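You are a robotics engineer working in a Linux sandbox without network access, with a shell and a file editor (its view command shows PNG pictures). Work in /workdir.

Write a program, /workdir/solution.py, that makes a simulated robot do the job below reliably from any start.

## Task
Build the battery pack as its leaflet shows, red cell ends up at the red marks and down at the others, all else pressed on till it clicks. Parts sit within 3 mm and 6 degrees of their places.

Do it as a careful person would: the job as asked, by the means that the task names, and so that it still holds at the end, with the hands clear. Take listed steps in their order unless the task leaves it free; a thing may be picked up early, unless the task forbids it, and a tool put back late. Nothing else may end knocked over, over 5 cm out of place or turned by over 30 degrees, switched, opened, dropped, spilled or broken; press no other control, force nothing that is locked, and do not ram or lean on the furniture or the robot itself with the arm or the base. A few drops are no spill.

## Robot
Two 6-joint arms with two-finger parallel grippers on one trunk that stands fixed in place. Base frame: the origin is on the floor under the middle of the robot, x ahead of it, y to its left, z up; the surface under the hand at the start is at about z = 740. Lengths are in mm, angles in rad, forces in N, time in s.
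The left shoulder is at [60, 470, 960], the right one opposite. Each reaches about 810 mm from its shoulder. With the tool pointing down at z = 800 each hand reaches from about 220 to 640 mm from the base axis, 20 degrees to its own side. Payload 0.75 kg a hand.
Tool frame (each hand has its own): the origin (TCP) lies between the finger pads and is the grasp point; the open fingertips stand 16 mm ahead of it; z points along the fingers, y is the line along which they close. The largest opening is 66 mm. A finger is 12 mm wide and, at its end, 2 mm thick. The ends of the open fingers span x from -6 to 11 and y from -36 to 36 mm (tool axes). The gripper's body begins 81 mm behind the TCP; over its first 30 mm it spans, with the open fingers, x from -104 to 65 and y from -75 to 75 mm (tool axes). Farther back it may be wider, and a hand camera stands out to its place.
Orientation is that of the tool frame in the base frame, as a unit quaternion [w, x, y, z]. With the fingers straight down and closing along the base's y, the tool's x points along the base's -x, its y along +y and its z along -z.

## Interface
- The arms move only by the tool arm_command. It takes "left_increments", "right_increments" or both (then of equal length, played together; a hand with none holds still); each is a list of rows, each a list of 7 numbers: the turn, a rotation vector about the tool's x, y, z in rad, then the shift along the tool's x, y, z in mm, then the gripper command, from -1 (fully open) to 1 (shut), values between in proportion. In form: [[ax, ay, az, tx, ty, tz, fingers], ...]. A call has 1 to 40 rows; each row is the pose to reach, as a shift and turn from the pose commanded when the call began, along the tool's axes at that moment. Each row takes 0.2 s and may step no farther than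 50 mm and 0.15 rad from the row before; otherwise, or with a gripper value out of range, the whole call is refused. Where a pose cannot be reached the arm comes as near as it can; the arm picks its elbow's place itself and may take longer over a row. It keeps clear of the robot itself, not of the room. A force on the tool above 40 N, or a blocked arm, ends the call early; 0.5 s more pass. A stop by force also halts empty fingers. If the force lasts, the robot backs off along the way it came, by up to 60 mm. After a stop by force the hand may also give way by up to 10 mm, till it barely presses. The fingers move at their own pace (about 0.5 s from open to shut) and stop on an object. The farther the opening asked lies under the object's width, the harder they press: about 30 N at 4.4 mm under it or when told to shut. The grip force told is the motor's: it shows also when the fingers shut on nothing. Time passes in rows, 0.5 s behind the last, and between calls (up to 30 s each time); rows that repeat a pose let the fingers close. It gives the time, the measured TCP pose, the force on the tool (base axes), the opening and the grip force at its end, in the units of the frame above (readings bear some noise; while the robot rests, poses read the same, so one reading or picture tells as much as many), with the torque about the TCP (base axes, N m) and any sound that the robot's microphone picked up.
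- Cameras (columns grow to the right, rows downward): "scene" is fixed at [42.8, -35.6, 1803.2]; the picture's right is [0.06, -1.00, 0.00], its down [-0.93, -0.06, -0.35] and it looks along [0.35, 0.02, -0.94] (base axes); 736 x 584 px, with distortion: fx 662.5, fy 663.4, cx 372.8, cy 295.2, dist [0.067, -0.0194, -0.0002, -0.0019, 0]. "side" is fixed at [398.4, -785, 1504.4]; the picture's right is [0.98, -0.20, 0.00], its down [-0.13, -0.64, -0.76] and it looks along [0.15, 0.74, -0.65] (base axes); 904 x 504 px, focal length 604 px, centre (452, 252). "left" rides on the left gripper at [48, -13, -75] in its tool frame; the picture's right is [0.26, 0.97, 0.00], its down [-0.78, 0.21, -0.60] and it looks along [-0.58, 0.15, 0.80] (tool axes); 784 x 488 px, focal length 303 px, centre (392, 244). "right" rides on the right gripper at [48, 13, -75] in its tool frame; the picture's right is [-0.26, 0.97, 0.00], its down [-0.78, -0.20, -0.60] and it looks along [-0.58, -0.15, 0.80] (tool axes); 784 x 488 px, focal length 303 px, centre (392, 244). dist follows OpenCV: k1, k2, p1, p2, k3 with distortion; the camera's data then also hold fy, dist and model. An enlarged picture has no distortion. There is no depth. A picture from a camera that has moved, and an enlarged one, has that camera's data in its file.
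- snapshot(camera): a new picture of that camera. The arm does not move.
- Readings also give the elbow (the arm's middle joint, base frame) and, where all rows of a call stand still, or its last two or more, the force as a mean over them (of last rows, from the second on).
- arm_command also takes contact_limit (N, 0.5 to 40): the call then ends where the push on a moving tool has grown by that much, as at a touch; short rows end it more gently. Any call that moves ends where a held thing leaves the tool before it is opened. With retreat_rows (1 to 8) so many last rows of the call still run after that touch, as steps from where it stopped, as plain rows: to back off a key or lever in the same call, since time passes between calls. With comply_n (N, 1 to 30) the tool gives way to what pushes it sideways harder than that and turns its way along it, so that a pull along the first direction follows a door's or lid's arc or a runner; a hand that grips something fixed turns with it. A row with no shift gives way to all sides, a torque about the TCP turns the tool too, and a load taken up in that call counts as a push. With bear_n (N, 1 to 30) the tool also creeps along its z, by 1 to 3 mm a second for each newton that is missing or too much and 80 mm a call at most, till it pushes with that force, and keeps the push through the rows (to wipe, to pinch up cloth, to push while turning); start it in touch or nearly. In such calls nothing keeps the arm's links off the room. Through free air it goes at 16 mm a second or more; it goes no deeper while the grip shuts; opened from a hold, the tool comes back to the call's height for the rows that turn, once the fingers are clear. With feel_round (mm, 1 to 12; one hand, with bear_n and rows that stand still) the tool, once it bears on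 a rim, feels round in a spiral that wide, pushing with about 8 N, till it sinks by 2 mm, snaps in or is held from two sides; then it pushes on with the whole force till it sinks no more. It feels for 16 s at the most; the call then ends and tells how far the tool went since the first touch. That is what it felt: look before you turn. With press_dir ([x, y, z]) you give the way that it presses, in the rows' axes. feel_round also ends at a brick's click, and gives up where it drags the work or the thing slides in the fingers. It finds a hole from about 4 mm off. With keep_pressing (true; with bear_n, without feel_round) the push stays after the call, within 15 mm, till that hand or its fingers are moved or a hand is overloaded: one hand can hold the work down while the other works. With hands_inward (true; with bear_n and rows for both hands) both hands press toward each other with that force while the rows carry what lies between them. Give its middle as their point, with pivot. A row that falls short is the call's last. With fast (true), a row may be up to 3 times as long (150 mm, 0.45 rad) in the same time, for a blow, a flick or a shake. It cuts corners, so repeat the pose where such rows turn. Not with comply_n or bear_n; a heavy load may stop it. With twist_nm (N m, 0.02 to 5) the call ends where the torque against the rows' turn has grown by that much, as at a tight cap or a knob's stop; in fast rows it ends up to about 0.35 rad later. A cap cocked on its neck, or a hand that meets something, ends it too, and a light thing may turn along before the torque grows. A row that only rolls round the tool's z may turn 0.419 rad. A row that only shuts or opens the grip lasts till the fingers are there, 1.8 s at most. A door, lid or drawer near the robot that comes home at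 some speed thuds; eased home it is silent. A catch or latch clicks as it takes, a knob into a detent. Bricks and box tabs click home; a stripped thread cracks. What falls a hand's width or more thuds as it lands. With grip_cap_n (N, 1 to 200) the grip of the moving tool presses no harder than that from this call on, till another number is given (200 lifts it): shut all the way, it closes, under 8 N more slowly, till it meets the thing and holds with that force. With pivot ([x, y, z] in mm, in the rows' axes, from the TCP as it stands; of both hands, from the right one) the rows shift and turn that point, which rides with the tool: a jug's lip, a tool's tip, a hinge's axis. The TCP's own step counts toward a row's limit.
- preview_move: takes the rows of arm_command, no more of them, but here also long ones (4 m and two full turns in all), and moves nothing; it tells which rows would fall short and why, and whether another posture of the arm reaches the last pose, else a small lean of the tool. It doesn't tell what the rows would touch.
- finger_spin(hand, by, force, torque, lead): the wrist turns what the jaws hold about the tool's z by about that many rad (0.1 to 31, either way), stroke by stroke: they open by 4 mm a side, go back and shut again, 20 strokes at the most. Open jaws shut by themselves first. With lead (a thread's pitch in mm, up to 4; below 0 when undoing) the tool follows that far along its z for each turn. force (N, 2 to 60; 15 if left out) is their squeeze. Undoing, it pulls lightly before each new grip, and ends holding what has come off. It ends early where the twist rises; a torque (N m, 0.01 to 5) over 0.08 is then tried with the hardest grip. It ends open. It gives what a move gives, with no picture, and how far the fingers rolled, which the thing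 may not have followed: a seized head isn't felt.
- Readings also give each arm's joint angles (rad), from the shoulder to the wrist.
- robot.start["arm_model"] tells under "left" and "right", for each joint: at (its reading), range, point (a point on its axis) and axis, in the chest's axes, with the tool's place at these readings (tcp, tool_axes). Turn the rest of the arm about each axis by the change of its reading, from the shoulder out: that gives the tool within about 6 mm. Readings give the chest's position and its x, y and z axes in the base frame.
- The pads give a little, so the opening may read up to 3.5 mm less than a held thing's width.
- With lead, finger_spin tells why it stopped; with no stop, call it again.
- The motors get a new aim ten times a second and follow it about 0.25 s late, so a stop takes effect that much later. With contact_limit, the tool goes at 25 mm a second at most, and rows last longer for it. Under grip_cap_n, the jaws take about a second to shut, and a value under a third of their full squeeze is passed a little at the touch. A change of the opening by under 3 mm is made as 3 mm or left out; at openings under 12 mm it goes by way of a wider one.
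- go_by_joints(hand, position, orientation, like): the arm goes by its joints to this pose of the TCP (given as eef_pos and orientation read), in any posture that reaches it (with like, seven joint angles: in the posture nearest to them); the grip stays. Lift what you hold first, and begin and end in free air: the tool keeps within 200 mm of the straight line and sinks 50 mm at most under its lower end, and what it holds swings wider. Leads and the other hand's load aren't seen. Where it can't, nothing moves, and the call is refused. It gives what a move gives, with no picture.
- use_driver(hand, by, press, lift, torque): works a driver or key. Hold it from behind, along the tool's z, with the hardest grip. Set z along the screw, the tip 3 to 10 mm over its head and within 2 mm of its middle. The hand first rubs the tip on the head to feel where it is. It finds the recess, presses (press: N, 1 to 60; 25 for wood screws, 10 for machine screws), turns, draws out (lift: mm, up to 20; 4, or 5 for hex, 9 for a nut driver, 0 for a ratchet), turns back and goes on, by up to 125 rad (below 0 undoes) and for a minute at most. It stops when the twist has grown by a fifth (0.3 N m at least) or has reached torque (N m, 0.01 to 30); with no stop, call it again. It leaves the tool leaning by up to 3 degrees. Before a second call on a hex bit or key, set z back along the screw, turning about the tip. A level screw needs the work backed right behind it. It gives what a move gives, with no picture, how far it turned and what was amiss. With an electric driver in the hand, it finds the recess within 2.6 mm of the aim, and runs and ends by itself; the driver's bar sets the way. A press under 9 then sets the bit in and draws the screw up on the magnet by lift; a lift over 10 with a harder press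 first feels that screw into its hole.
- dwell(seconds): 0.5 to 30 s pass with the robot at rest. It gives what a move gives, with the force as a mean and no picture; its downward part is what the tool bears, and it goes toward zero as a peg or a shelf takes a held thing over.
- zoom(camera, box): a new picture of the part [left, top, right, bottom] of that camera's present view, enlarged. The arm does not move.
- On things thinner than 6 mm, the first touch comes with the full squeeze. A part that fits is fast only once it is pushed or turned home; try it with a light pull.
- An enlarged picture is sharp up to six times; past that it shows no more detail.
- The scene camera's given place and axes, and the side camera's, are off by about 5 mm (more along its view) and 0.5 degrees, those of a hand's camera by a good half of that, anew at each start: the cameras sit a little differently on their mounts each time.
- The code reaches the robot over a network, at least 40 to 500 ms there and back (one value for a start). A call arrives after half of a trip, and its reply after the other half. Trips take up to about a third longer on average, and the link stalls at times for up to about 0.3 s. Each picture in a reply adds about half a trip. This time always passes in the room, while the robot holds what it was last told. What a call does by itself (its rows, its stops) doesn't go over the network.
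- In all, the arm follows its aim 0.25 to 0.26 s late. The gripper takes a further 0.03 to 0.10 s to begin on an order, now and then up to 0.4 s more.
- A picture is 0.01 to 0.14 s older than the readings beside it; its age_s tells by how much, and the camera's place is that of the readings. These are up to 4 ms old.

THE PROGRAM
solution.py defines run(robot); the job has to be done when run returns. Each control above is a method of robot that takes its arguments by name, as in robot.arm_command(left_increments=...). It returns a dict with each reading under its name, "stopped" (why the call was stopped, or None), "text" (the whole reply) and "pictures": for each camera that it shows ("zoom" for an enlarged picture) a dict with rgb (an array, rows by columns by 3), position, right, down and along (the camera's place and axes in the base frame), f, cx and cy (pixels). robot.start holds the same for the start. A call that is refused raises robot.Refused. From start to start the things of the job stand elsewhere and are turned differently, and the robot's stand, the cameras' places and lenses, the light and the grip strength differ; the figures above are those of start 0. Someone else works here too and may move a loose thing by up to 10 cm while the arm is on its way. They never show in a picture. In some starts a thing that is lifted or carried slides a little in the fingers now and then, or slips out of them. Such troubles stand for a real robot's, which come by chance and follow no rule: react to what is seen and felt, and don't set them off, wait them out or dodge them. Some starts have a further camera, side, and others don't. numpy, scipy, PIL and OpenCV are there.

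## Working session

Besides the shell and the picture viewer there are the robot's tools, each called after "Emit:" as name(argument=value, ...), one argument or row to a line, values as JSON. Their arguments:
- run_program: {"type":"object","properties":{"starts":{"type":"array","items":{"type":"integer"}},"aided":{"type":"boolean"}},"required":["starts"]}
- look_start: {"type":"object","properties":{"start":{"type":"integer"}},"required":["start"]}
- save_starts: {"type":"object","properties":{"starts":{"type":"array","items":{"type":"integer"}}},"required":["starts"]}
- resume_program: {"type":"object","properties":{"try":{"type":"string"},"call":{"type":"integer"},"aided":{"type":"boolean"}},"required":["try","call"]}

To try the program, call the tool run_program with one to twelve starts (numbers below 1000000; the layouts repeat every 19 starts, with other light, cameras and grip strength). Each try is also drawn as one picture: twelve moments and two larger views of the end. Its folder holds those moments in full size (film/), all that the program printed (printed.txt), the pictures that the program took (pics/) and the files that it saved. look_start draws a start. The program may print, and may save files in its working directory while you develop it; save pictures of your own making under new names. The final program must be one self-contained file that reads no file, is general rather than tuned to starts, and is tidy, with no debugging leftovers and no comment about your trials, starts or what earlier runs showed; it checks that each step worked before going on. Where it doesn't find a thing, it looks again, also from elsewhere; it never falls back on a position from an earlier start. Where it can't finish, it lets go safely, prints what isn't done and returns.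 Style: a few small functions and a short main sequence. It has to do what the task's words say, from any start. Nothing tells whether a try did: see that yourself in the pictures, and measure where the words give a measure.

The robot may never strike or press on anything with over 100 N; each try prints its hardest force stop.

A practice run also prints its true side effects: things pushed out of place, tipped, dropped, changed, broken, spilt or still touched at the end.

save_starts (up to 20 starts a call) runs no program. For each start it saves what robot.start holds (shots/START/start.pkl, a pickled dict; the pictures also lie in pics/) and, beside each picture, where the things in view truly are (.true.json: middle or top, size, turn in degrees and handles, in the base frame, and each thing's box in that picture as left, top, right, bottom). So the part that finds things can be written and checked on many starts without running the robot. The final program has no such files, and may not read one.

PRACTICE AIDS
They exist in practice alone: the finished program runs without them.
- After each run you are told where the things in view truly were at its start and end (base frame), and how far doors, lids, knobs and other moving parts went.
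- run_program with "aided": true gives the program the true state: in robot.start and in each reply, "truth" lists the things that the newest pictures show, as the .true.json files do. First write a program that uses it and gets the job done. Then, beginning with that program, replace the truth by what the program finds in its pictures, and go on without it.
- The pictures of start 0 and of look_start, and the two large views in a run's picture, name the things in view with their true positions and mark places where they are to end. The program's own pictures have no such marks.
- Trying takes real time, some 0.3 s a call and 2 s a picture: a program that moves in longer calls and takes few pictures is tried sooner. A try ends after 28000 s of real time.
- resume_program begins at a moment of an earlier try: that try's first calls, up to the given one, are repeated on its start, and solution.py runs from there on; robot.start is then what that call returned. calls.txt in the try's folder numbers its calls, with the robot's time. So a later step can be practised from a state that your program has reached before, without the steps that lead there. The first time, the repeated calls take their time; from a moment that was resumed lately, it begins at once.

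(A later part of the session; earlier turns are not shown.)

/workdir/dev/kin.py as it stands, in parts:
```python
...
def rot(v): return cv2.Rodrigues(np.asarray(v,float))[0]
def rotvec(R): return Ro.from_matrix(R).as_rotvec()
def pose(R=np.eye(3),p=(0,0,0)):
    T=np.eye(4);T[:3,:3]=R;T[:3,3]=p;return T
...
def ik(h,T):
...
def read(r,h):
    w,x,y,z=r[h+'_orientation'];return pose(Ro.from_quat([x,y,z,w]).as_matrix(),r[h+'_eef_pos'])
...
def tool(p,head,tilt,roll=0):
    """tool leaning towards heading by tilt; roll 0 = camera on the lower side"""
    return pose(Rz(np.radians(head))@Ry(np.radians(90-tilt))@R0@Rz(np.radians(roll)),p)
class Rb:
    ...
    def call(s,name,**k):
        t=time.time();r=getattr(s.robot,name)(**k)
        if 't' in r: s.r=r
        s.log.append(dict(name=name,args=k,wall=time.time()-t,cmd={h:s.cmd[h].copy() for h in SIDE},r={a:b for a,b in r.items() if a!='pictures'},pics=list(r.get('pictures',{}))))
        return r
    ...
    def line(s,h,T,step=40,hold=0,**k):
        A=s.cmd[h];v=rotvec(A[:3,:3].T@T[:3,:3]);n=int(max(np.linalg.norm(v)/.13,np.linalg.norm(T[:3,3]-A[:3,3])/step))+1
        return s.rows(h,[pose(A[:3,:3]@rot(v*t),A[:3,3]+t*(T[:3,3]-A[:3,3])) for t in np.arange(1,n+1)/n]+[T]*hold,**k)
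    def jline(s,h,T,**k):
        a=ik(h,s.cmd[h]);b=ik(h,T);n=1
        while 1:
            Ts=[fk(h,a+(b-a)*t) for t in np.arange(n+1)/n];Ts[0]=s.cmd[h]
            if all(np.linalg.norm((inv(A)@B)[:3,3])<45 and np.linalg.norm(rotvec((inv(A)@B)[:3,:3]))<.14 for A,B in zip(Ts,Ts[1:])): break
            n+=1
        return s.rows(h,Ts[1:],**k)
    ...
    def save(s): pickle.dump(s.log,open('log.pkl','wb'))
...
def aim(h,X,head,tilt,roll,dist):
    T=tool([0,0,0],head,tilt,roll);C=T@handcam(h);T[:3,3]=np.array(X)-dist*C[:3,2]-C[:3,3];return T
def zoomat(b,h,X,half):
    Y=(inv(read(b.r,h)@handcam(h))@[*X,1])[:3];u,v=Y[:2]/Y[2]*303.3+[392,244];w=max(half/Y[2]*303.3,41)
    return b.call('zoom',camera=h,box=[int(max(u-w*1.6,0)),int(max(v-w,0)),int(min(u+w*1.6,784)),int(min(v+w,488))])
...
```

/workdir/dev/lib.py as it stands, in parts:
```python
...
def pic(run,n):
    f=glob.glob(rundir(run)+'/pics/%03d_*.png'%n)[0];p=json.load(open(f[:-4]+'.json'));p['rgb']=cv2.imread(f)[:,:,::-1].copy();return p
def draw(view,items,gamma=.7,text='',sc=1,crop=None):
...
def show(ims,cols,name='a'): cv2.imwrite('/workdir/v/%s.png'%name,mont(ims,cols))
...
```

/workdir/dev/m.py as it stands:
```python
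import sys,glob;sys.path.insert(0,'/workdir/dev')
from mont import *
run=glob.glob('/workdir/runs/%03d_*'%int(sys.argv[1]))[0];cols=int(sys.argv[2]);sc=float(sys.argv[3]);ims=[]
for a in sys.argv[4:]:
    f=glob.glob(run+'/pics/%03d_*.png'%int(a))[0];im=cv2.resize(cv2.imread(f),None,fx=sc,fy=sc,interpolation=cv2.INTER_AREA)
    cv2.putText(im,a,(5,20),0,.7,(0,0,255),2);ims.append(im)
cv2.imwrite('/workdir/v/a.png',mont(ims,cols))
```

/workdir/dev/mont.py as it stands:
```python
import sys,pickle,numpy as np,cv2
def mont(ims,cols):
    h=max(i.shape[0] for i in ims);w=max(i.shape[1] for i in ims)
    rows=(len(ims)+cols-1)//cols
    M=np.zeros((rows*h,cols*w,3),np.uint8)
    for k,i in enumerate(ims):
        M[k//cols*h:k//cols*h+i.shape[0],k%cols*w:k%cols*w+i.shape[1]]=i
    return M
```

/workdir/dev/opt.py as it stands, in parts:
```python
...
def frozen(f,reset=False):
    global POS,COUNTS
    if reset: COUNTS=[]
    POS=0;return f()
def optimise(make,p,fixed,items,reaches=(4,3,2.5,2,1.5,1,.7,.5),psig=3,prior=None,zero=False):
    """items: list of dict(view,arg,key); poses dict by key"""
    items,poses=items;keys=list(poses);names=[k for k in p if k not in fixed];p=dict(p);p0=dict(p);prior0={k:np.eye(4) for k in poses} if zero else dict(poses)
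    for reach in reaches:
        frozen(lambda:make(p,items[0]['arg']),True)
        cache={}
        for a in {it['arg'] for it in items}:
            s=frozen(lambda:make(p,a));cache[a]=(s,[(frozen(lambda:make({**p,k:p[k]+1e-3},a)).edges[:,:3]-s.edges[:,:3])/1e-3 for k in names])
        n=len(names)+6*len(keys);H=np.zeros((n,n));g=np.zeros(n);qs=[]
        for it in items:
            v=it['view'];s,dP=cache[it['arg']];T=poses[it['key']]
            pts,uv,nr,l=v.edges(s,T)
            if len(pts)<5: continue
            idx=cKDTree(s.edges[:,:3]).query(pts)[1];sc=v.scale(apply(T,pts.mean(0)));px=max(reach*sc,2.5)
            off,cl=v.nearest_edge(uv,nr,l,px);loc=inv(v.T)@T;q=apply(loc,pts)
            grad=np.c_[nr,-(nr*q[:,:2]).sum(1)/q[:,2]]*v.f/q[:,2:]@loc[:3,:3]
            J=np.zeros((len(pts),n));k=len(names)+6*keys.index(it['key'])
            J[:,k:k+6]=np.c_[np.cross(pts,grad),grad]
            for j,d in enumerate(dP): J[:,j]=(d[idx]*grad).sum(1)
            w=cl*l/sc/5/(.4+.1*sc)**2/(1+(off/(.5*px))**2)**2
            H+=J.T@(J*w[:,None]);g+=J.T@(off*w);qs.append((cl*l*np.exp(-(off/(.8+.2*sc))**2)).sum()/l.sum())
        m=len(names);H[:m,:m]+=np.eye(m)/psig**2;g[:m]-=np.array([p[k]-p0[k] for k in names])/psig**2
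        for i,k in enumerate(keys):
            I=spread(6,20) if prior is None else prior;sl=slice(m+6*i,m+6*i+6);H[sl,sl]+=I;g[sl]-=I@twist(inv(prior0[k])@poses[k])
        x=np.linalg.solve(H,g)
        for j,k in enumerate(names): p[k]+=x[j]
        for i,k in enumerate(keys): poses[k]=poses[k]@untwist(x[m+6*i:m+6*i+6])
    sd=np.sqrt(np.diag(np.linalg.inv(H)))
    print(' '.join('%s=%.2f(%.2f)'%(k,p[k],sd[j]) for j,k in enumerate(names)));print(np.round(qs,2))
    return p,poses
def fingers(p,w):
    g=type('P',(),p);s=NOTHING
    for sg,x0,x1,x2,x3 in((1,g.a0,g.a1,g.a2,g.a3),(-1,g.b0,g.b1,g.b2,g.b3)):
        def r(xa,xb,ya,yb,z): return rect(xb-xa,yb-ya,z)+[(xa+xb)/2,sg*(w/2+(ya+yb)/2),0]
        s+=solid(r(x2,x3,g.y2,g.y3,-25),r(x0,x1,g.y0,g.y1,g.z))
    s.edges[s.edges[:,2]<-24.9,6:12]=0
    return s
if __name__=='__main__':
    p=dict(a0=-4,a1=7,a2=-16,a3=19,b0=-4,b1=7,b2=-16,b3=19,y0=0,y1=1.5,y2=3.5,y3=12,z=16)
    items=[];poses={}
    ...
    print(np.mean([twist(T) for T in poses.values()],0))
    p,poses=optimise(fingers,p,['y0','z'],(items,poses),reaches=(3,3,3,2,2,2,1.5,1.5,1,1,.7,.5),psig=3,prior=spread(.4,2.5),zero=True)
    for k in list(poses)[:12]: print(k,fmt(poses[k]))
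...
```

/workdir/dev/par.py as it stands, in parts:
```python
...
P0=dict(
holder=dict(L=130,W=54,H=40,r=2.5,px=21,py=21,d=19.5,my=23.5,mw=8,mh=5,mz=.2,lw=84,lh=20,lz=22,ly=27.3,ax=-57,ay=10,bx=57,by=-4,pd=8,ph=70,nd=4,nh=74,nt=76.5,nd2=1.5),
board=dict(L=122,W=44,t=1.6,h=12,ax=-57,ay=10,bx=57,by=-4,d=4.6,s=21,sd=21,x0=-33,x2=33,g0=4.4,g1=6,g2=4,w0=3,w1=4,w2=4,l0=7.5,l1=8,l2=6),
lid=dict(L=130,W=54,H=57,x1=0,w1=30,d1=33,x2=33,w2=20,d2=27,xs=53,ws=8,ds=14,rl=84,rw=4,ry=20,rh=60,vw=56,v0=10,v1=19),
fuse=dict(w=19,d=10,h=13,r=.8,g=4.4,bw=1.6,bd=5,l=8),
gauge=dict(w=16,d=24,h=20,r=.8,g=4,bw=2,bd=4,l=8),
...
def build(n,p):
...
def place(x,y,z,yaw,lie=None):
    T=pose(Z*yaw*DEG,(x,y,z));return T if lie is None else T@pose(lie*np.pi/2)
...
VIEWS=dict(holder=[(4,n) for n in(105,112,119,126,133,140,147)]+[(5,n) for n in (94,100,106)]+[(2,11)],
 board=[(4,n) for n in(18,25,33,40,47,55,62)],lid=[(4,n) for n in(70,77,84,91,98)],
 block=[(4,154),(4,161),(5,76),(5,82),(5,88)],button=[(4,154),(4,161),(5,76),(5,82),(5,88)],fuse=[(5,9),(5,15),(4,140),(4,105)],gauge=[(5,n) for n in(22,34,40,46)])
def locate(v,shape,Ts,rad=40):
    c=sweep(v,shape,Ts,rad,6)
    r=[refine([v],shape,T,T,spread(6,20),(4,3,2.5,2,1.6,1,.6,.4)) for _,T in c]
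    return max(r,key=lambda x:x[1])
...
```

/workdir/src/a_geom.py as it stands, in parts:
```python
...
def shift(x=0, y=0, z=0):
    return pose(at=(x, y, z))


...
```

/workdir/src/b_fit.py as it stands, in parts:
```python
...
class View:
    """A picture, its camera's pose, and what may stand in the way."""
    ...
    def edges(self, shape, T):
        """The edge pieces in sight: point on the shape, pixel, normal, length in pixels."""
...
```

View /workdir/v/a.png

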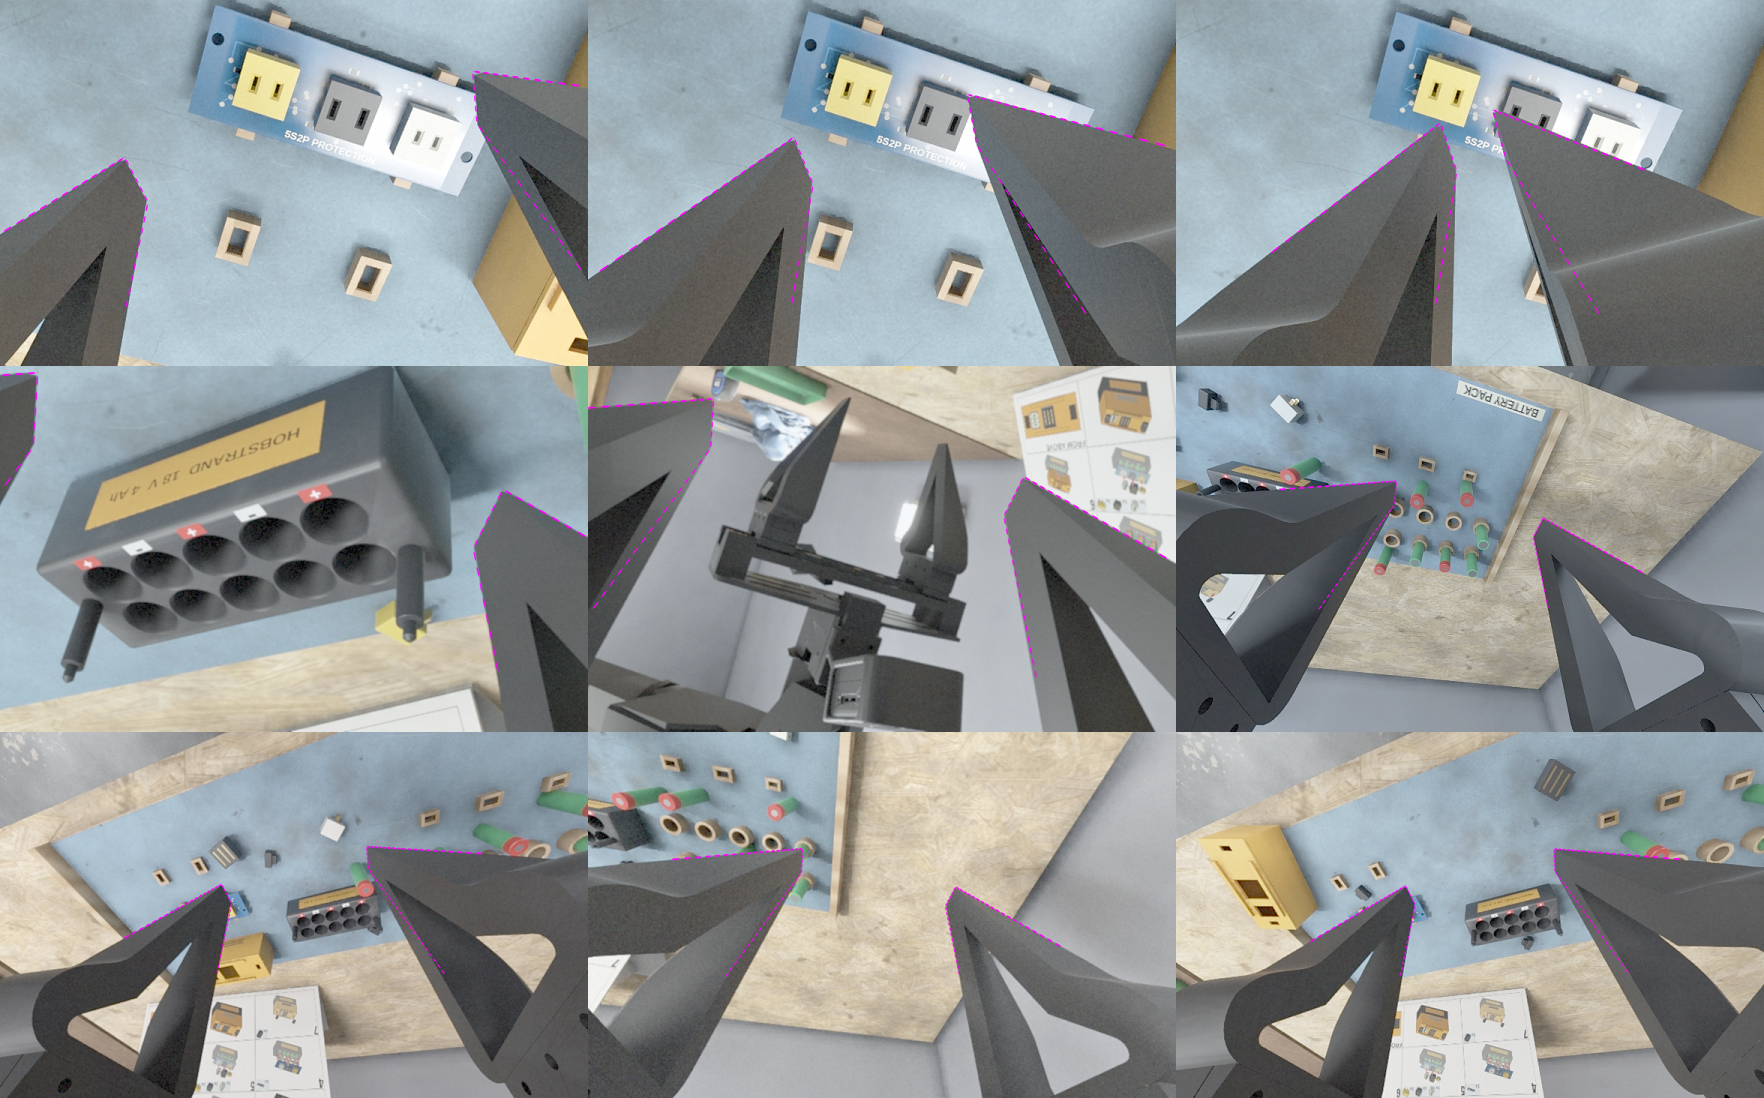

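```bash
cd /workdir; python3 - <<'E'
s=open('dev/opt.py').read()
s=s.replace("((1,g.a0,g.a1,g.a2,g.a3),(-1,g.b0,g.b1,g.b2,g.b3))","((1,g.a0,g.a1,g.a2,g.a3),(-1,g.a0,g.a1,g.a2,g.a3))")
s=s.replace("p=dict(a0=-4,a1=7,a2=-16,a3=19,b0=-4,b1=7,b2=-16,b3=19,y0=0,y1=1.5,y2=3.5,y3=12,z=16)","p=dict(a0=-2,a1=8.5,a2=-15,a3=20,y0=0,y1=1.2,y2=2.5,y3=14,z=16)")
s=s.replace("x=np.linalg.solve(H,g)","x=np.linalg.solve(H,g);x/=max(1,abs(x[:m]).max()/step)").replace("zero=False):","zero=False,step=1):")
s=s.replace("['y0','z']","['y0','z','y1']").replace("reaches=(3,3,3,2,2,2,1.5,1.5,1,1,.7,.5),psig=3","reaches=(3,3,3,3,3,2,2,2,2,1.5,1.5,1,1,.7,.5,.5),psig=3")
open('dev/opt.py','w').write(s)
E
python3 dev/opt.py
cat > dev/opt2.py <<'E'
from opt import *
st=pickle.load(open('dev/st.pkl','rb'));PP={}
for n,fixed in(('holder',['px']),('board',['L','t']),('lid',['L'])):
    items=[dict(view=View(pic(r,k)),arg=0,key=(n,r,k)) for r,k in VIEWS[n]]
    print(n);p,poses=optimise(lambda p,a:build(n,p),P0[n],fixed,(items,{it['key']:st[it['key']] for it in items}),reaches=(4,4,4,3,3,3,2.5,2,2,1.5,1,.7,.5,.4))
    PP[n]=p;s=frozen(lambda:build(n,p),True)
    show([draw(it['view'],[(s,poses[it['key']])],sc=.8) for it in items[:6]],3,n)
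E
python3 dev/opt2.py; python3 -c "
import cv2,numpy as np
cv2.imwrite('v/a.png',np.vstack([cv2.imread('v/%s.png'%n) for n in('board','lid')]))"
```

```text
[ 0.    0.    0.   -0.45  0.46 -0.29]
a0=-1.71(0.40) a1=8.49(0.39) a2=-14.58(0.45) a3=20.87(0.40) y2=3.13(0.10) y3=3.63(0.12)
[0.49 0.64 0.68 0.62 0.54 0.89 0.84 0.89 0.73 0.79 0.74 0.76 0.79 0.78 0.59 0.76 0.59 0.76 0.78 0.77 0.82 0.64 0.6  0.81 0.75 0.6  0.81 0.78 0.77 0.78 0.73 0.79 0.76 0.57 0.75 0.66 0.77 0.63 0.79
 0.79 0.77 0.62 0.64 0.63 0.72]
r0 [ 0.3 -1.6 -1.1] [-4.1  0.2  0.7]
l0 [-0.2 -0.   0.3] [-1.2 -2.2  0.5]
l1 [-0.3 -0.1  0.8] [-1.3 -0.9  0.6]
r1 [ 0.4 -0.  -0.9] [-1.4  1.4  1.1]
l2 [-0.3 -0.1  0.6] [ 0.5 -1.7 -3.7]
r2 [ 0.2 -0.4 -0.7] [-2.4  3.4  0.9]
l3 [-0.4 -0.2  0.3] [-2.7  2.9  0.6]
r3 [ 0.1 -0.1  0. ] [ 0.2 -1.   3.5]
l4 [-0.4  0.   0.8] [ 0.2 -1.  -4. ]
r4 [ 0.7  0.1 -1.2] [-0.5 -2.1 -1.7]
l5 [-0.4  0.4  0.6] [0.9 1.7 2.6]
r5 [ 0.3  0.1 -0.6] [ 1.4 -0.5  0.4]
[0.01 0.01 0.01 1.97 2.   2.17] [-0.   -0.   -0.    0.03  0.36  0.3 ]
holder
L=129.89(0.09) W=53.85(0.06) H=43.88(0.10) r=3.16(0.09) py=21.06(0.03) d=20.38(0.02) my=23.25(0.03) mw=8.74(0.04) mh=4.96(0.04) mz=0.18(0.04) lw=88.35(0.12) lh=13.99(0.07) lz=25.38(0.18) ly=27.21(0.10) ax=-56.98(0.04) ay=10.09(0.05) bx=56.95(0.05) by=-3.96(0.05) pd=7.71(0.04) ph=72.47(0.15) nd=3.64(0.13) nh=76.77(0.62) nt=80.82(0.30) nd2=0.97(0.34)
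[0.71 0.69 0.69 0.7  0.77 0.75 0.68 0.75 0.75 0.75 0.77]
board
W=43.71(0.04) h=12.21(0.04) ax=-56.74(0.09) ay=9.94(0.09) bx=56.90(0.08) by=-4.06(0.08) d=4.87(0.08) s=21.05(0.03) sd=20.96(0.04) x0=-33.90(0.03) x2=33.89(0.03) g0=4.45(0.05) g1=5.94(0.05) g2=4.04(0.09) w0=1.50(0.10) w1=1.58(0.10) w2=1.64(0.17) l0=5.52(0.30) l1=8.28(0.26) l2=4.42(0.24)
[0.71 0.71 0.79 0.82 0.81 0.71 0.82]
lid
W=53.92(0.08) H=59.26(0.26) x1=-0.12(0.05) w1=28.68(0.07) d1=32.66(0.11) x2=33.81(0.05) w2=18.69(0.08) d2=26.66(0.12) xs=53.99(0.05) ws=6.49(0.08) ds=12.27(0.16) rl=79.88(0.20) rw=3.05(0.04) ry=20.48(0.03) rh=59.64(0.26) vw=56.00(3.00) v0=10.00(3.00) v1=19.00(3.00)
[0.67 0.67 0.6  0.52 0.7 ]
```

View /workdir/v/a.png

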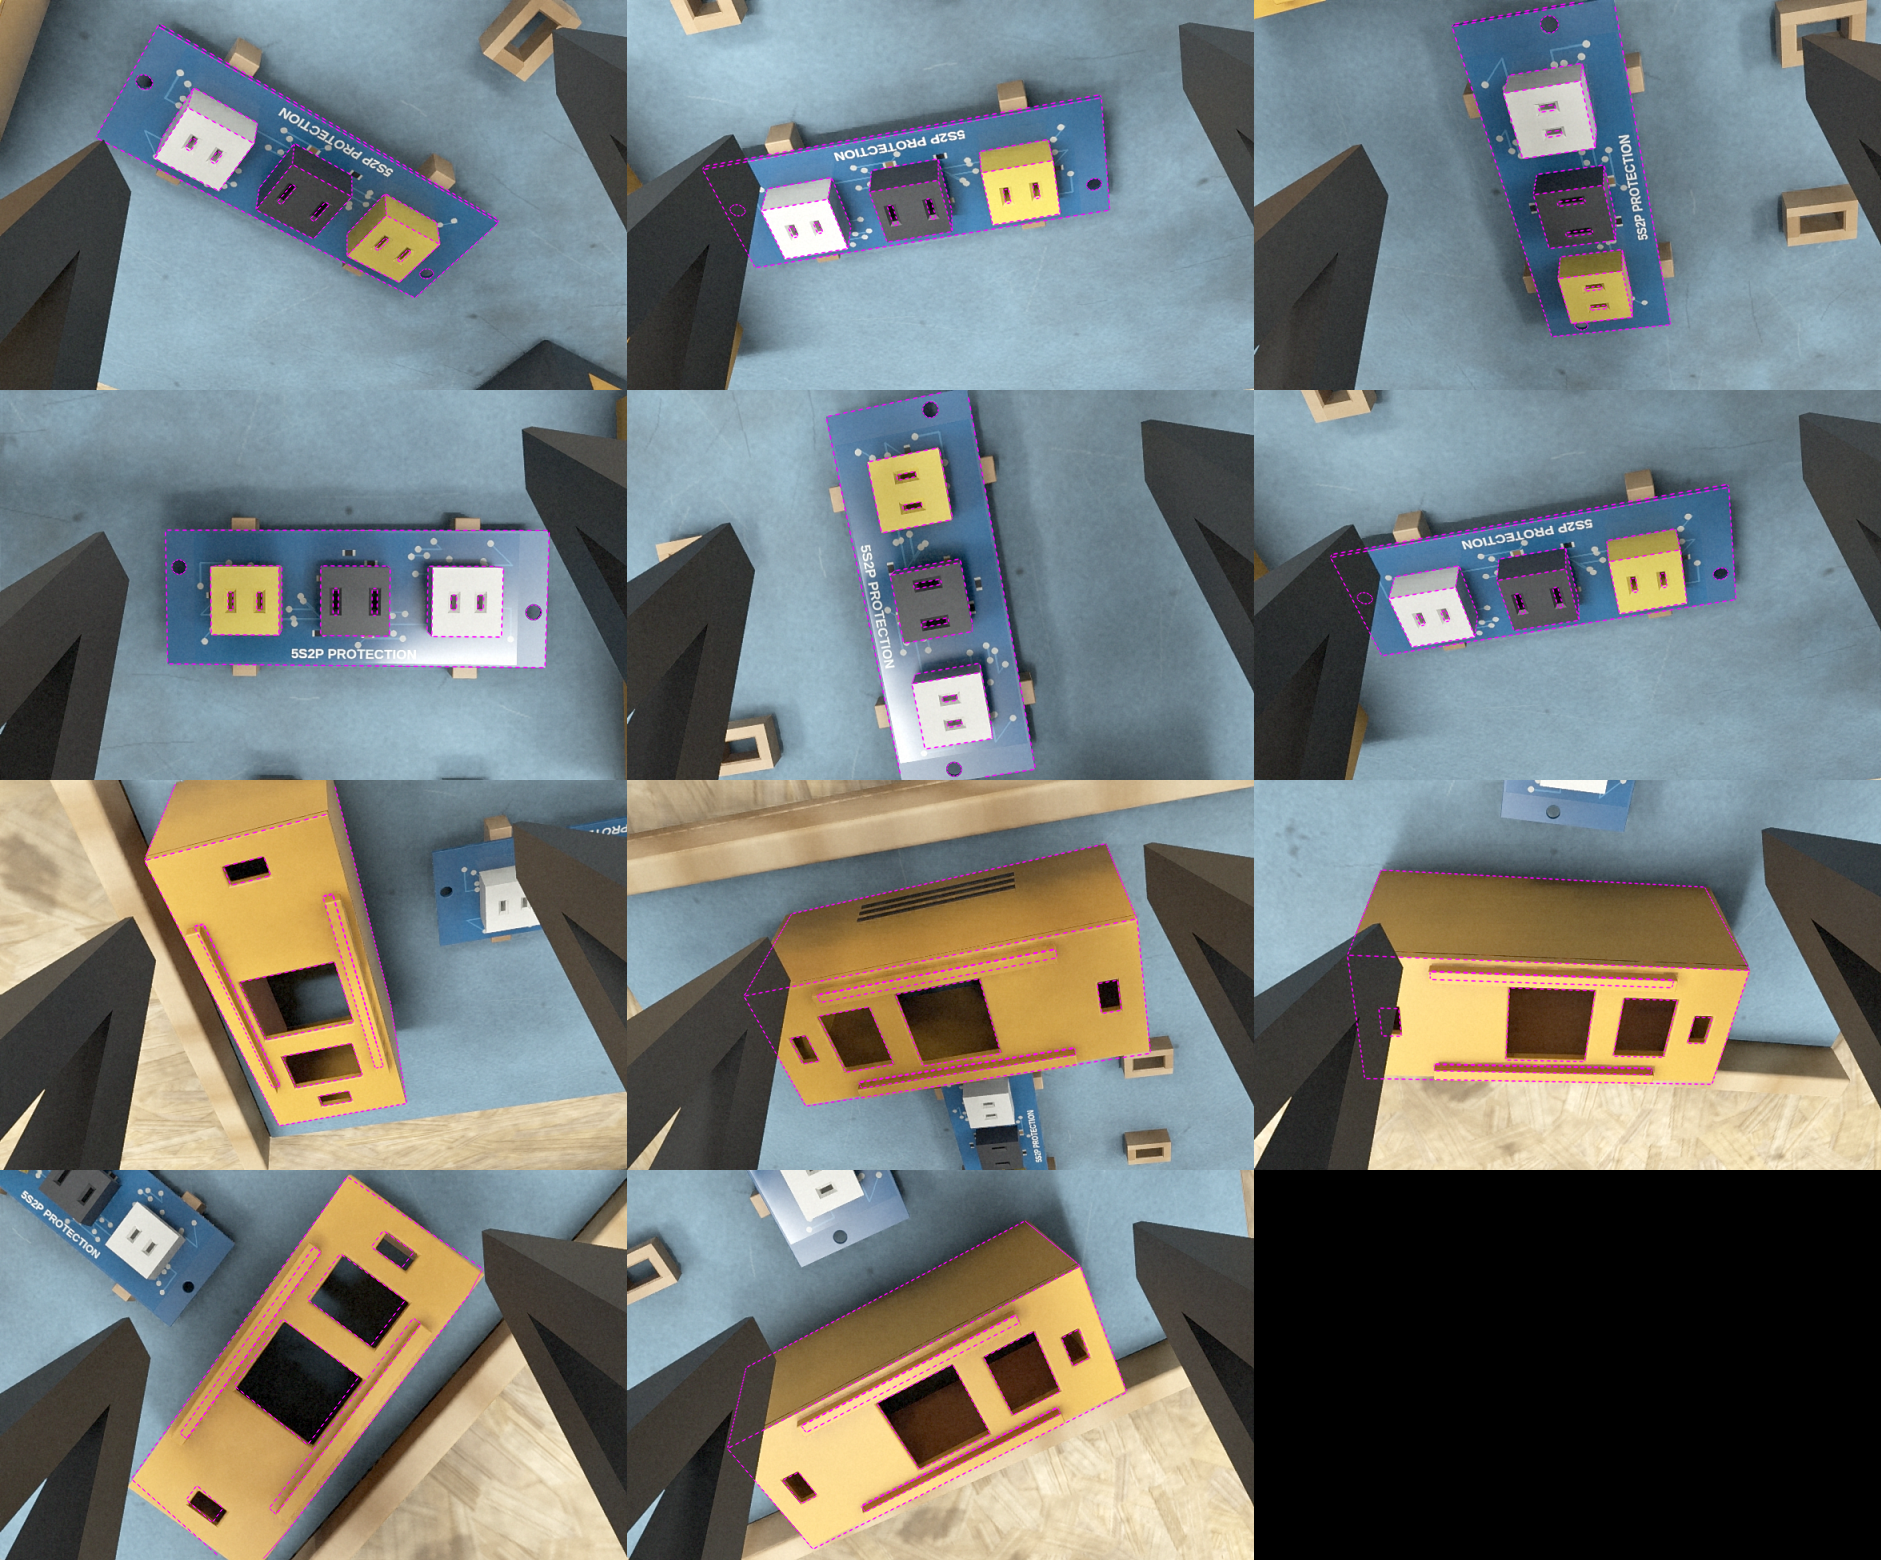

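```bash
cd /workdir; python3 - <<'E'
s=open('dev/opt.py').read()
s=s.replace("s.edges[s.edges[:,2]<-24.9,6:12]=0","s.edges[s.edges[:,2]<-24.9,6:12]=0;s.edges[:,13]=0")
s=s.replace("a2=-15,a3=20,y0=0,y1=1.2,y2=2.5,y3=14","a2=-14.6,a3=20,y0=0,y1=1.2,y2=3.1,y3=10")
open('dev/opt.py','w').write(s)
E
python3 dev/opt.py | head -8; cp v/a.png v/f.png
cat > dev/opt3.py <<'E'
from opt import *
def lie(x,y,z,axis,cz): return [place(x,y,z,a)@pose(axis*np.pi/2)@shift(z=-cz) for a in range(0,360,6)]
G=dict(fuse=lie(605,-8,756,X,2.5),gauge=lie(618,199,759,Y,6),button=lie(327,94,758,Y,.5),block=[place(313,50,759,7+a) for a in(-4,0,4)])
P0['lid'].update(H=60,rh=63.5,rl=80,rw=3.5)
ims=[]
for n,fixed in(('fuse',['w']),('gauge',['d']),('block',['d']),('button',['d'])):
    items=[dict(view=View(pic(r,k)),arg=0,key=(n,r,k)) for r,k in VIEWS[n]]
    s=frozen(lambda:build(n,P0[n]),True);poses={}
    for it in items:
        T,q,_=locate(it['view'],s,G[n],30);poses[it['key']]=T;print(n,it['key'],fmt(T),round(q,2))
    items=[it for it in items if it['key'] not in [('gauge',5,22)]]
    p,poses=optimise(lambda p,a:build(n,p),P0[n],fixed,(items,poses),reaches=(2,2,1.5,1.5,1,1,.7,.5,.4),psig=1,step=.4)
    s=frozen(lambda:build(n,p),True)
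    ims+=[draw(it['view'],[(s,poses[it['key']])],gamma=.55,crop=(poses[it['key']][:3,3],150)) for it in items]
show(ims,6)
E
python3 dev/opt3.py
```

```text
[ 0.    0.    0.   -0.4   0.2  -0.12]
a0=-1.42(0.39) a1=8.65(0.39) a2=-15.50(0.44) a3=16.93(0.41) y2=3.79(0.10) y3=19.17(0.35)
[0.93 0.96 0.97 0.93 0.87 0.96 0.97 0.96 0.96 0.93 0.93 0.94 0.98 0.94 0.72 0.92 0.72 0.92 0.96 0.96 0.95 0.92 0.97 0.95 0.92 0.94 0.96 0.97 0.94 0.96 0.92 0.95 0.92 0.93 0.94 0.93 0.97 0.77 0.97
 0.94 0.95 0.92 0.73 0.73 0.93]
r0 [ 0.2 -0.  -0.2] [-4.9  0.3  0.1]
l0 [-0.   0.1  0.2] [-1.5 -2.1  0.5]
l1 [-0.1 -0.3  0.2] [-1.7 -1.   0.4]
r1 [ 0.2 -0.2 -0.6] [-1.8  1.4  1.2]
fuse ('fuse', 5, 9) [91.3 18.2 17.4] [603.3 -17.1 749. ] 0.85
fuse ('fuse', 5, 15) [90.2 15.2 24.5] [600.  -10.  762.1] 0.82
fuse ('fuse', 4, 140) [89.2 20.3 15.3] [609.2 -30.1 740.5] 0.75
fuse ('fuse', 4, 105) [88.6 22.3 15.6] [609.1 -16.6 746.4] 0.77
d=9.88(0.44) h=12.84(0.21) r=1.09(0.28) g=4.35(0.06) bw=1.18(0.11) bd=5.23(0.23) l=8.02(0.21)
[0.78 0.91 0.75 0.81]
gauge ('gauge', 5, 22) [ 90.9  52.9 -85.7] [629.7 193.4 762.4] 0.57
gauge ('gauge', 5, 34) [ 89.7  51.2 -87.4] [622.6 203.  760.1] 0.84
gauge ('gauge', 5, 40) [ 88.9  53.4 -85.4] [627.9 206.7 754.9] 0.79
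gauge ('gauge', 5, 46) [ 90.9  53.4 -86.5] [619.4 201.8 752.6] 0.69
w=16.15(0.29) h=20.00(0.13) r=1.13(0.26) g=4.00(0.13) bw=0.20(0.26) bd=4.31(0.10) l=7.95(0.14)
[0.81 0.79 0.73]
block ('block', 4, 154) [-3.4  5.5  4.9] [310.7  35.9 756.8] 0.61
block ('block', 4, 161) [ 1.3 -1.5  4.8] [315.4  33.  762.2] 0.72
block ('block', 5, 76) [-0.6 -2.3  5.1] [311.7  34.3 760. ] 0.55
block ('block', 5, 82) [ 1.6 -2.8  4.5] [310.2  42.1 757.4] 0.55
block ('block', 5, 88) [ 0.8 -3.9  6.1] [320.8  47.5 752.7] 0.52
w=26.00(0.11) h=21.12(0.20) r=1.13(0.20) sp=8.03(0.04) sw=2.07(0.04) sl=22.39(0.19)
[0.95 0.93 0.91 0.9  0.92]
button ('button', 4, 154) [-10.5  90.9  11. ] [326.3  81.6 754.4] 0.89
button ('button', 4, 161) [  95.3   22.2 -138. ] [341.4  76.1 752.8] 0.76
button ('button', 5, 76) [-12.9  88.4   8.3] [327.2  77.3 758.2] 0.66
button ('button', 5, 82) [-14.   86.9   8.4] [325.2  83.4 754.2] 0.75
button ('button', 5, 88) [-11.7  82.9  12.1] [334.7  91.5 750.7] 0.75
w=13.95(0.27) h=9.23(0.11) r=0.82(0.30) bw=5.82(0.39) bd=12.28(0.17) l=7.83(0.13) c=1.16(0.22) cl=1.75(0.39)
[0.9  0.76 0.74 0.82 0.78]
```

View /workdir/v/a.png

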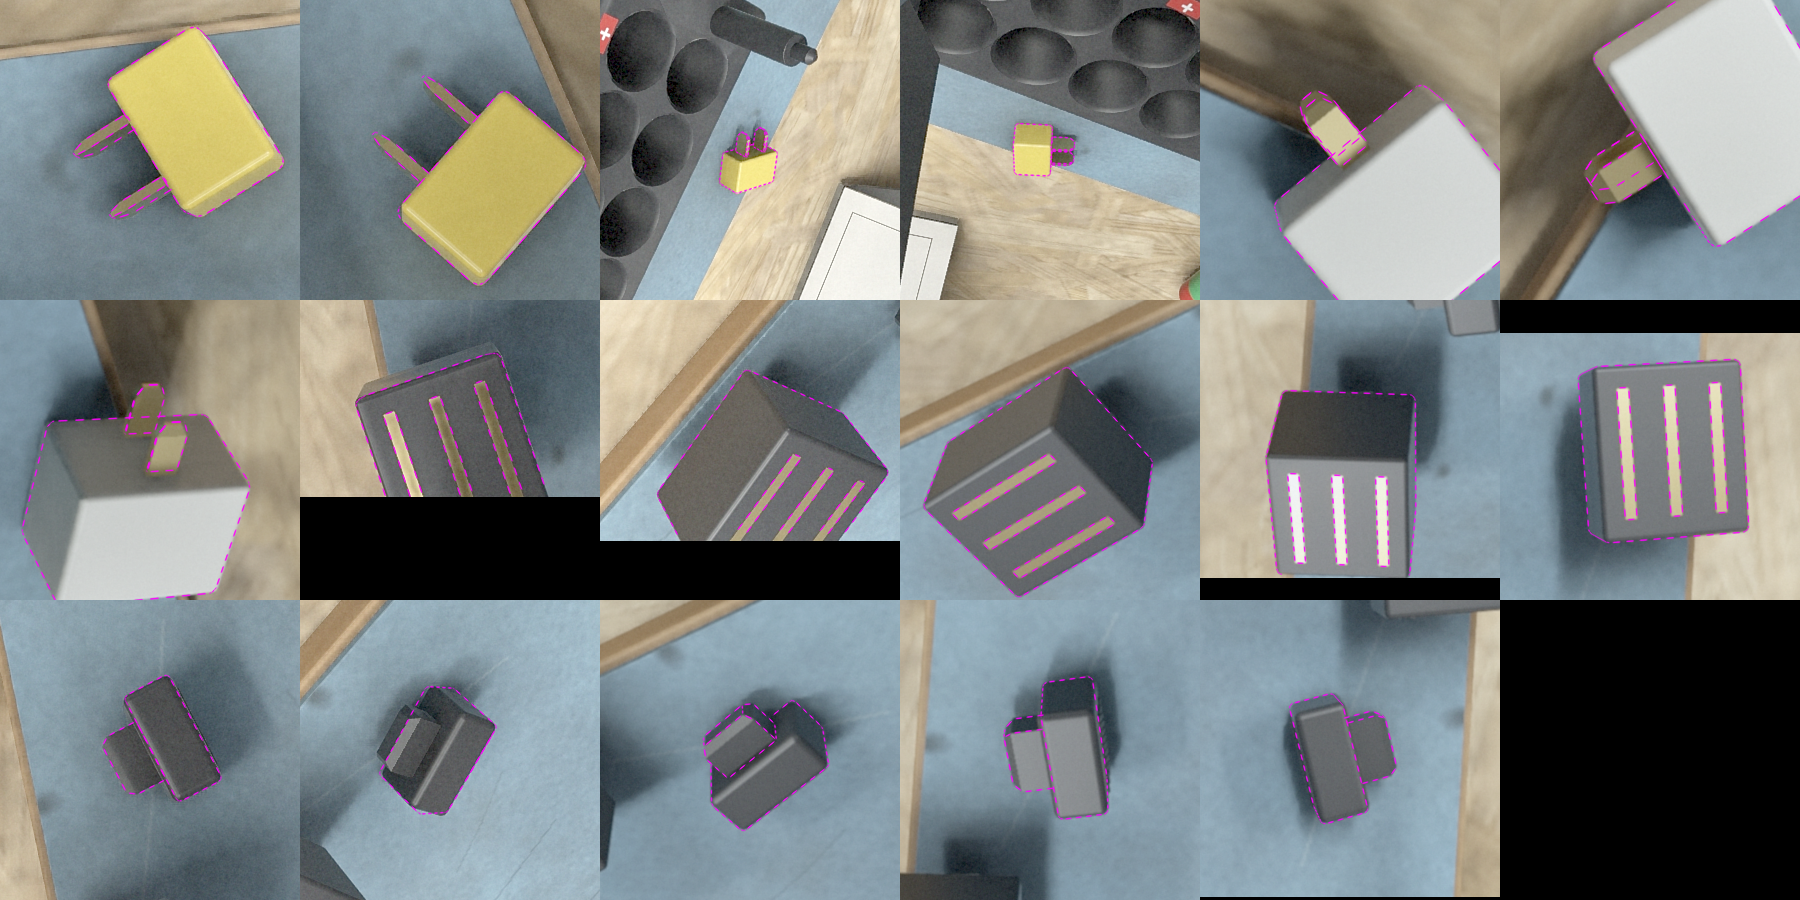

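```bash
cd /workdir
cat > dev/x4.py <<'E'
def run(robot):
    b=Rb(robot)
    try: main(b)
    finally: b.save()
def main(b):
    b.jline('left',tool([330,480,1000],0,0));h='right';H=(514,-30,790)
    rng=np.random.default_rng(0)
    def shot(tag): zoomat(b,h,H,60);b.log[-1]['tag']=tag;b.log[-1]['r']=b.log[-2]['r']
    T=aim(h,H,10,35,-170,175);b.jline(h,T);shot('arrive')
    for i in range(8): b.line(h,T);shot('same')
    for i in range(3): b.call('dwell',seconds=1);shot('dwell')
    for i in range(3): b.line(h,T,hold=9);shot('same10')
    # integral correction
    for target in ([0,0,0],[3,0,-5],[3,3,-5],[0,0,5]):
        G=T.copy();G[:3,3]+=target
        for i in range(7):
            M=read(b.r,h);C=b.cmd[h]
            b.line(h,pose(rot(.7*rotvec(G[:3,:3]@M[:3,:3].T))@C[:3,:3],C[:3,3]+.7*(G[:3,3]-M[:3,3])),hold=1);shot('int');b.log[-1]['goal']=G
    # descents
    for rep in range(3):
        U=T.copy();U[2,3]+=40;b.line(h,U);shot('up')
        for i in range(8):
            U=U.copy();U[2,3]-=5;b.line(h,U,step=(6,2,1)[rep]);shot('down')
    n=0
    while n<36:
        roll=rng.choice([0,180,90,-90])+rng.uniform(-20,20);T=aim(h,H,rng.uniform(-20,110),rng.uniform(15,55),roll,rng.uniform(170,260));q=ik(h,T)
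        if q is None or abs(q[5])>2.95 or abs(q[3])>2.9 or q[4]>2.1 or q[4]<.2 or q[1]>1.15 or T[2,3]<880: continue
        b.jline(h,T);shot('rand');n+=1
E
cat dev/kin.py dev/x4.py > solution.py
```

```text
(no output)
```

Emit:
run_program(
  starts=[1,4],
)

```text
start 1: the program ran to its end; ended at 251 s after 214 calls; force stops 0; side effects: none; picture: runs/006_start1/film.png
truly, at the start (base frame, mm): battery cell middle [556.0, 234.0, 783.0], turned -90.0 degrees; battery cell middle [556.0, 90.0, 783.0], turned -90.0 degrees; battery cell middle [469.0, 125.0, 783.0], turned -57.0 degrees; battery cell middle [496.0, 282.0, 783.0], turned -90.0 degrees; battery cell middle [587.0, 132.0, 783.0], turned -63.0 degrees; battery cell middle [452.0, 174.0, 783.0], turned 129.0 degrees; battery cell middle [556.0, 186.0, 783.0], turned -90.0 degrees; battery cell middle [459.0, 17.0, 783.0], turned 123.0 degrees; battery cell middle [556.0, 282.0, 783.0], turned -90.0 degrees; battery cell middle [433.0, 239.0, 783.0], turned -55.0 degrees; protection board middle [466.0, -220.0, 767.0], turned -90.0 degrees; blade fuse middle [280.0, 21.0, 745.0], turned 42.0 degrees; terminal block middle [381.0, -144.0, 765.0], turned 108.0 degrees; charge gauge middle [391.0, -2.0, 759.0], turned 105.0 degrees; battery lid middle [561.0, -220.0, 781.0], turned -90.0 degrees; release button middle [572.0, 31.0, 758.0], turned 132.0 degrees
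truly, at the end (base frame, mm): battery cell middle [556.0, 234.0, 783.0], turned -90.0 degrees; battery cell middle [556.0, 90.0, 783.0], turned -90.0 degrees; battery cell middle [469.0, 125.0, 783.0], turned -57.0 degrees; battery cell middle [496.0, 282.0, 783.0], turned -90.0 degrees; battery cell middle [587.0, 132.0, 783.0], turned -63.0 degrees; battery cell middle [452.0, 174.0, 783.0], turned 129.0 degrees; battery cell middle [556.0, 186.0, 783.0], turned -90.0 degrees; battery cell middle [459.0, 17.0, 783.0], turned 123.0 degrees; battery cell middle [556.0, 282.0, 783.0], turned -90.0 degrees; battery cell middle [433.0, 239.0, 783.0], turned -55.0 degrees; protection board middle [466.0, -220.0, 767.0], turned -90.0 degrees; blade fuse middle [280.0, 21.0, 745.0], turned 42.0 degrees; terminal block middle [381.0, -144.0, 765.0], turned 108.0 degrees; charge gauge middle [391.0, -2.0, 759.0], turned 105.0 degrees; battery lid middle [561.0, -220.0, 781.0], turned -90.0 degrees; release button middle [572.0, 31.0, 758.0], turned 132.0 degrees

start 4: the program ran to its end; ended at 269 s after 214 calls; force stops 0; side effects: none; picture: runs/006_start4/film.png
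truly, at the start (base frame, mm): battery cell middle [556.0, 234.0, 783.0], turned -90.0 degrees; battery cell middle [556.0, 90.0, 783.0], turned -90.0 degrees; battery cell middle [496.0, 138.0, 783.0], turned -90.0 degrees; battery cell middle [496.0, 282.0, 783.0], turned -90.0 degrees; battery cell middle [556.0, 138.0, 783.0], turned -90.0 degrees; battery cell middle [520.0, 190.0, 783.0], turned -99.0 degrees; battery cell middle [556.0, 186.0, 783.0], turned -90.0 degrees; battery cell middle [396.0, 111.0, 783.0], turned -160.0 degrees; battery cell middle [556.0, 282.0, 783.0], turned -90.0 degrees; battery cell middle [459.0, 207.0, 783.0], turned -36.0 degrees; protection board middle [466.0, -220.0, 767.0], turned -90.0 degrees; blade fuse middle [614.0, 24.0, 756.0], turned 88.0 degrees; terminal block middle [433.0, -55.0, 765.0], turned -140.0 degrees; charge gauge middle [429.0, 19.0, 759.0], turned 40.0 degrees; battery lid middle [544.0, -290.0, 781.0], turned -76.0 degrees; release button middle [338.0, -310.0, 758.0], turned -121.0 degrees
truly, at the end (base frame, mm): battery cell middle [556.0, 234.0, 783.0], turned -90.0 degrees; battery cell middle [556.0, 90.0, 783.0], turned -90.0 degrees; battery cell middle [496.0, 138.0, 783.0], turned -90.0 degrees; battery cell middle [496.0, 282.0, 783.0], turned -90.0 degrees; battery cell middle [556.0, 138.0, 783.0], turned -90.0 degrees; battery cell middle [520.0, 190.0, 783.0], turned -99.0 degrees; battery cell middle [556.0, 186.0, 783.0], turned -90.0 degrees; battery cell middle [396.0, 111.0, 783.0], turned -160.0 degrees; battery cell middle [556.0, 282.0, 783.0], turned -90.0 degrees; battery cell middle [459.0, 207.0, 783.0], turned -36.0 degrees; protection board middle [466.0,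 -220.0, 767.0], turned -90.0 degrees; blade fuse middle [614.0, 24.0, 756.0], turned 88.0 degrees; terminal block middle [433.0, -55.0, 765.0], turned -140.0 degrees; charge gauge middle [429.0, 19.0, 759.0], turned 40.0 degrees; battery lid middle [544.0, -290.0, 781.0], turned -76.0 degrees; release button middle [338.0, -310.0, 758.0], turned -121.0 degrees
```

```bash
cd /workdir; ls runs
```

```text
002_start0
003_start0
004_start0
005_start0
006_start1
006_start4
```

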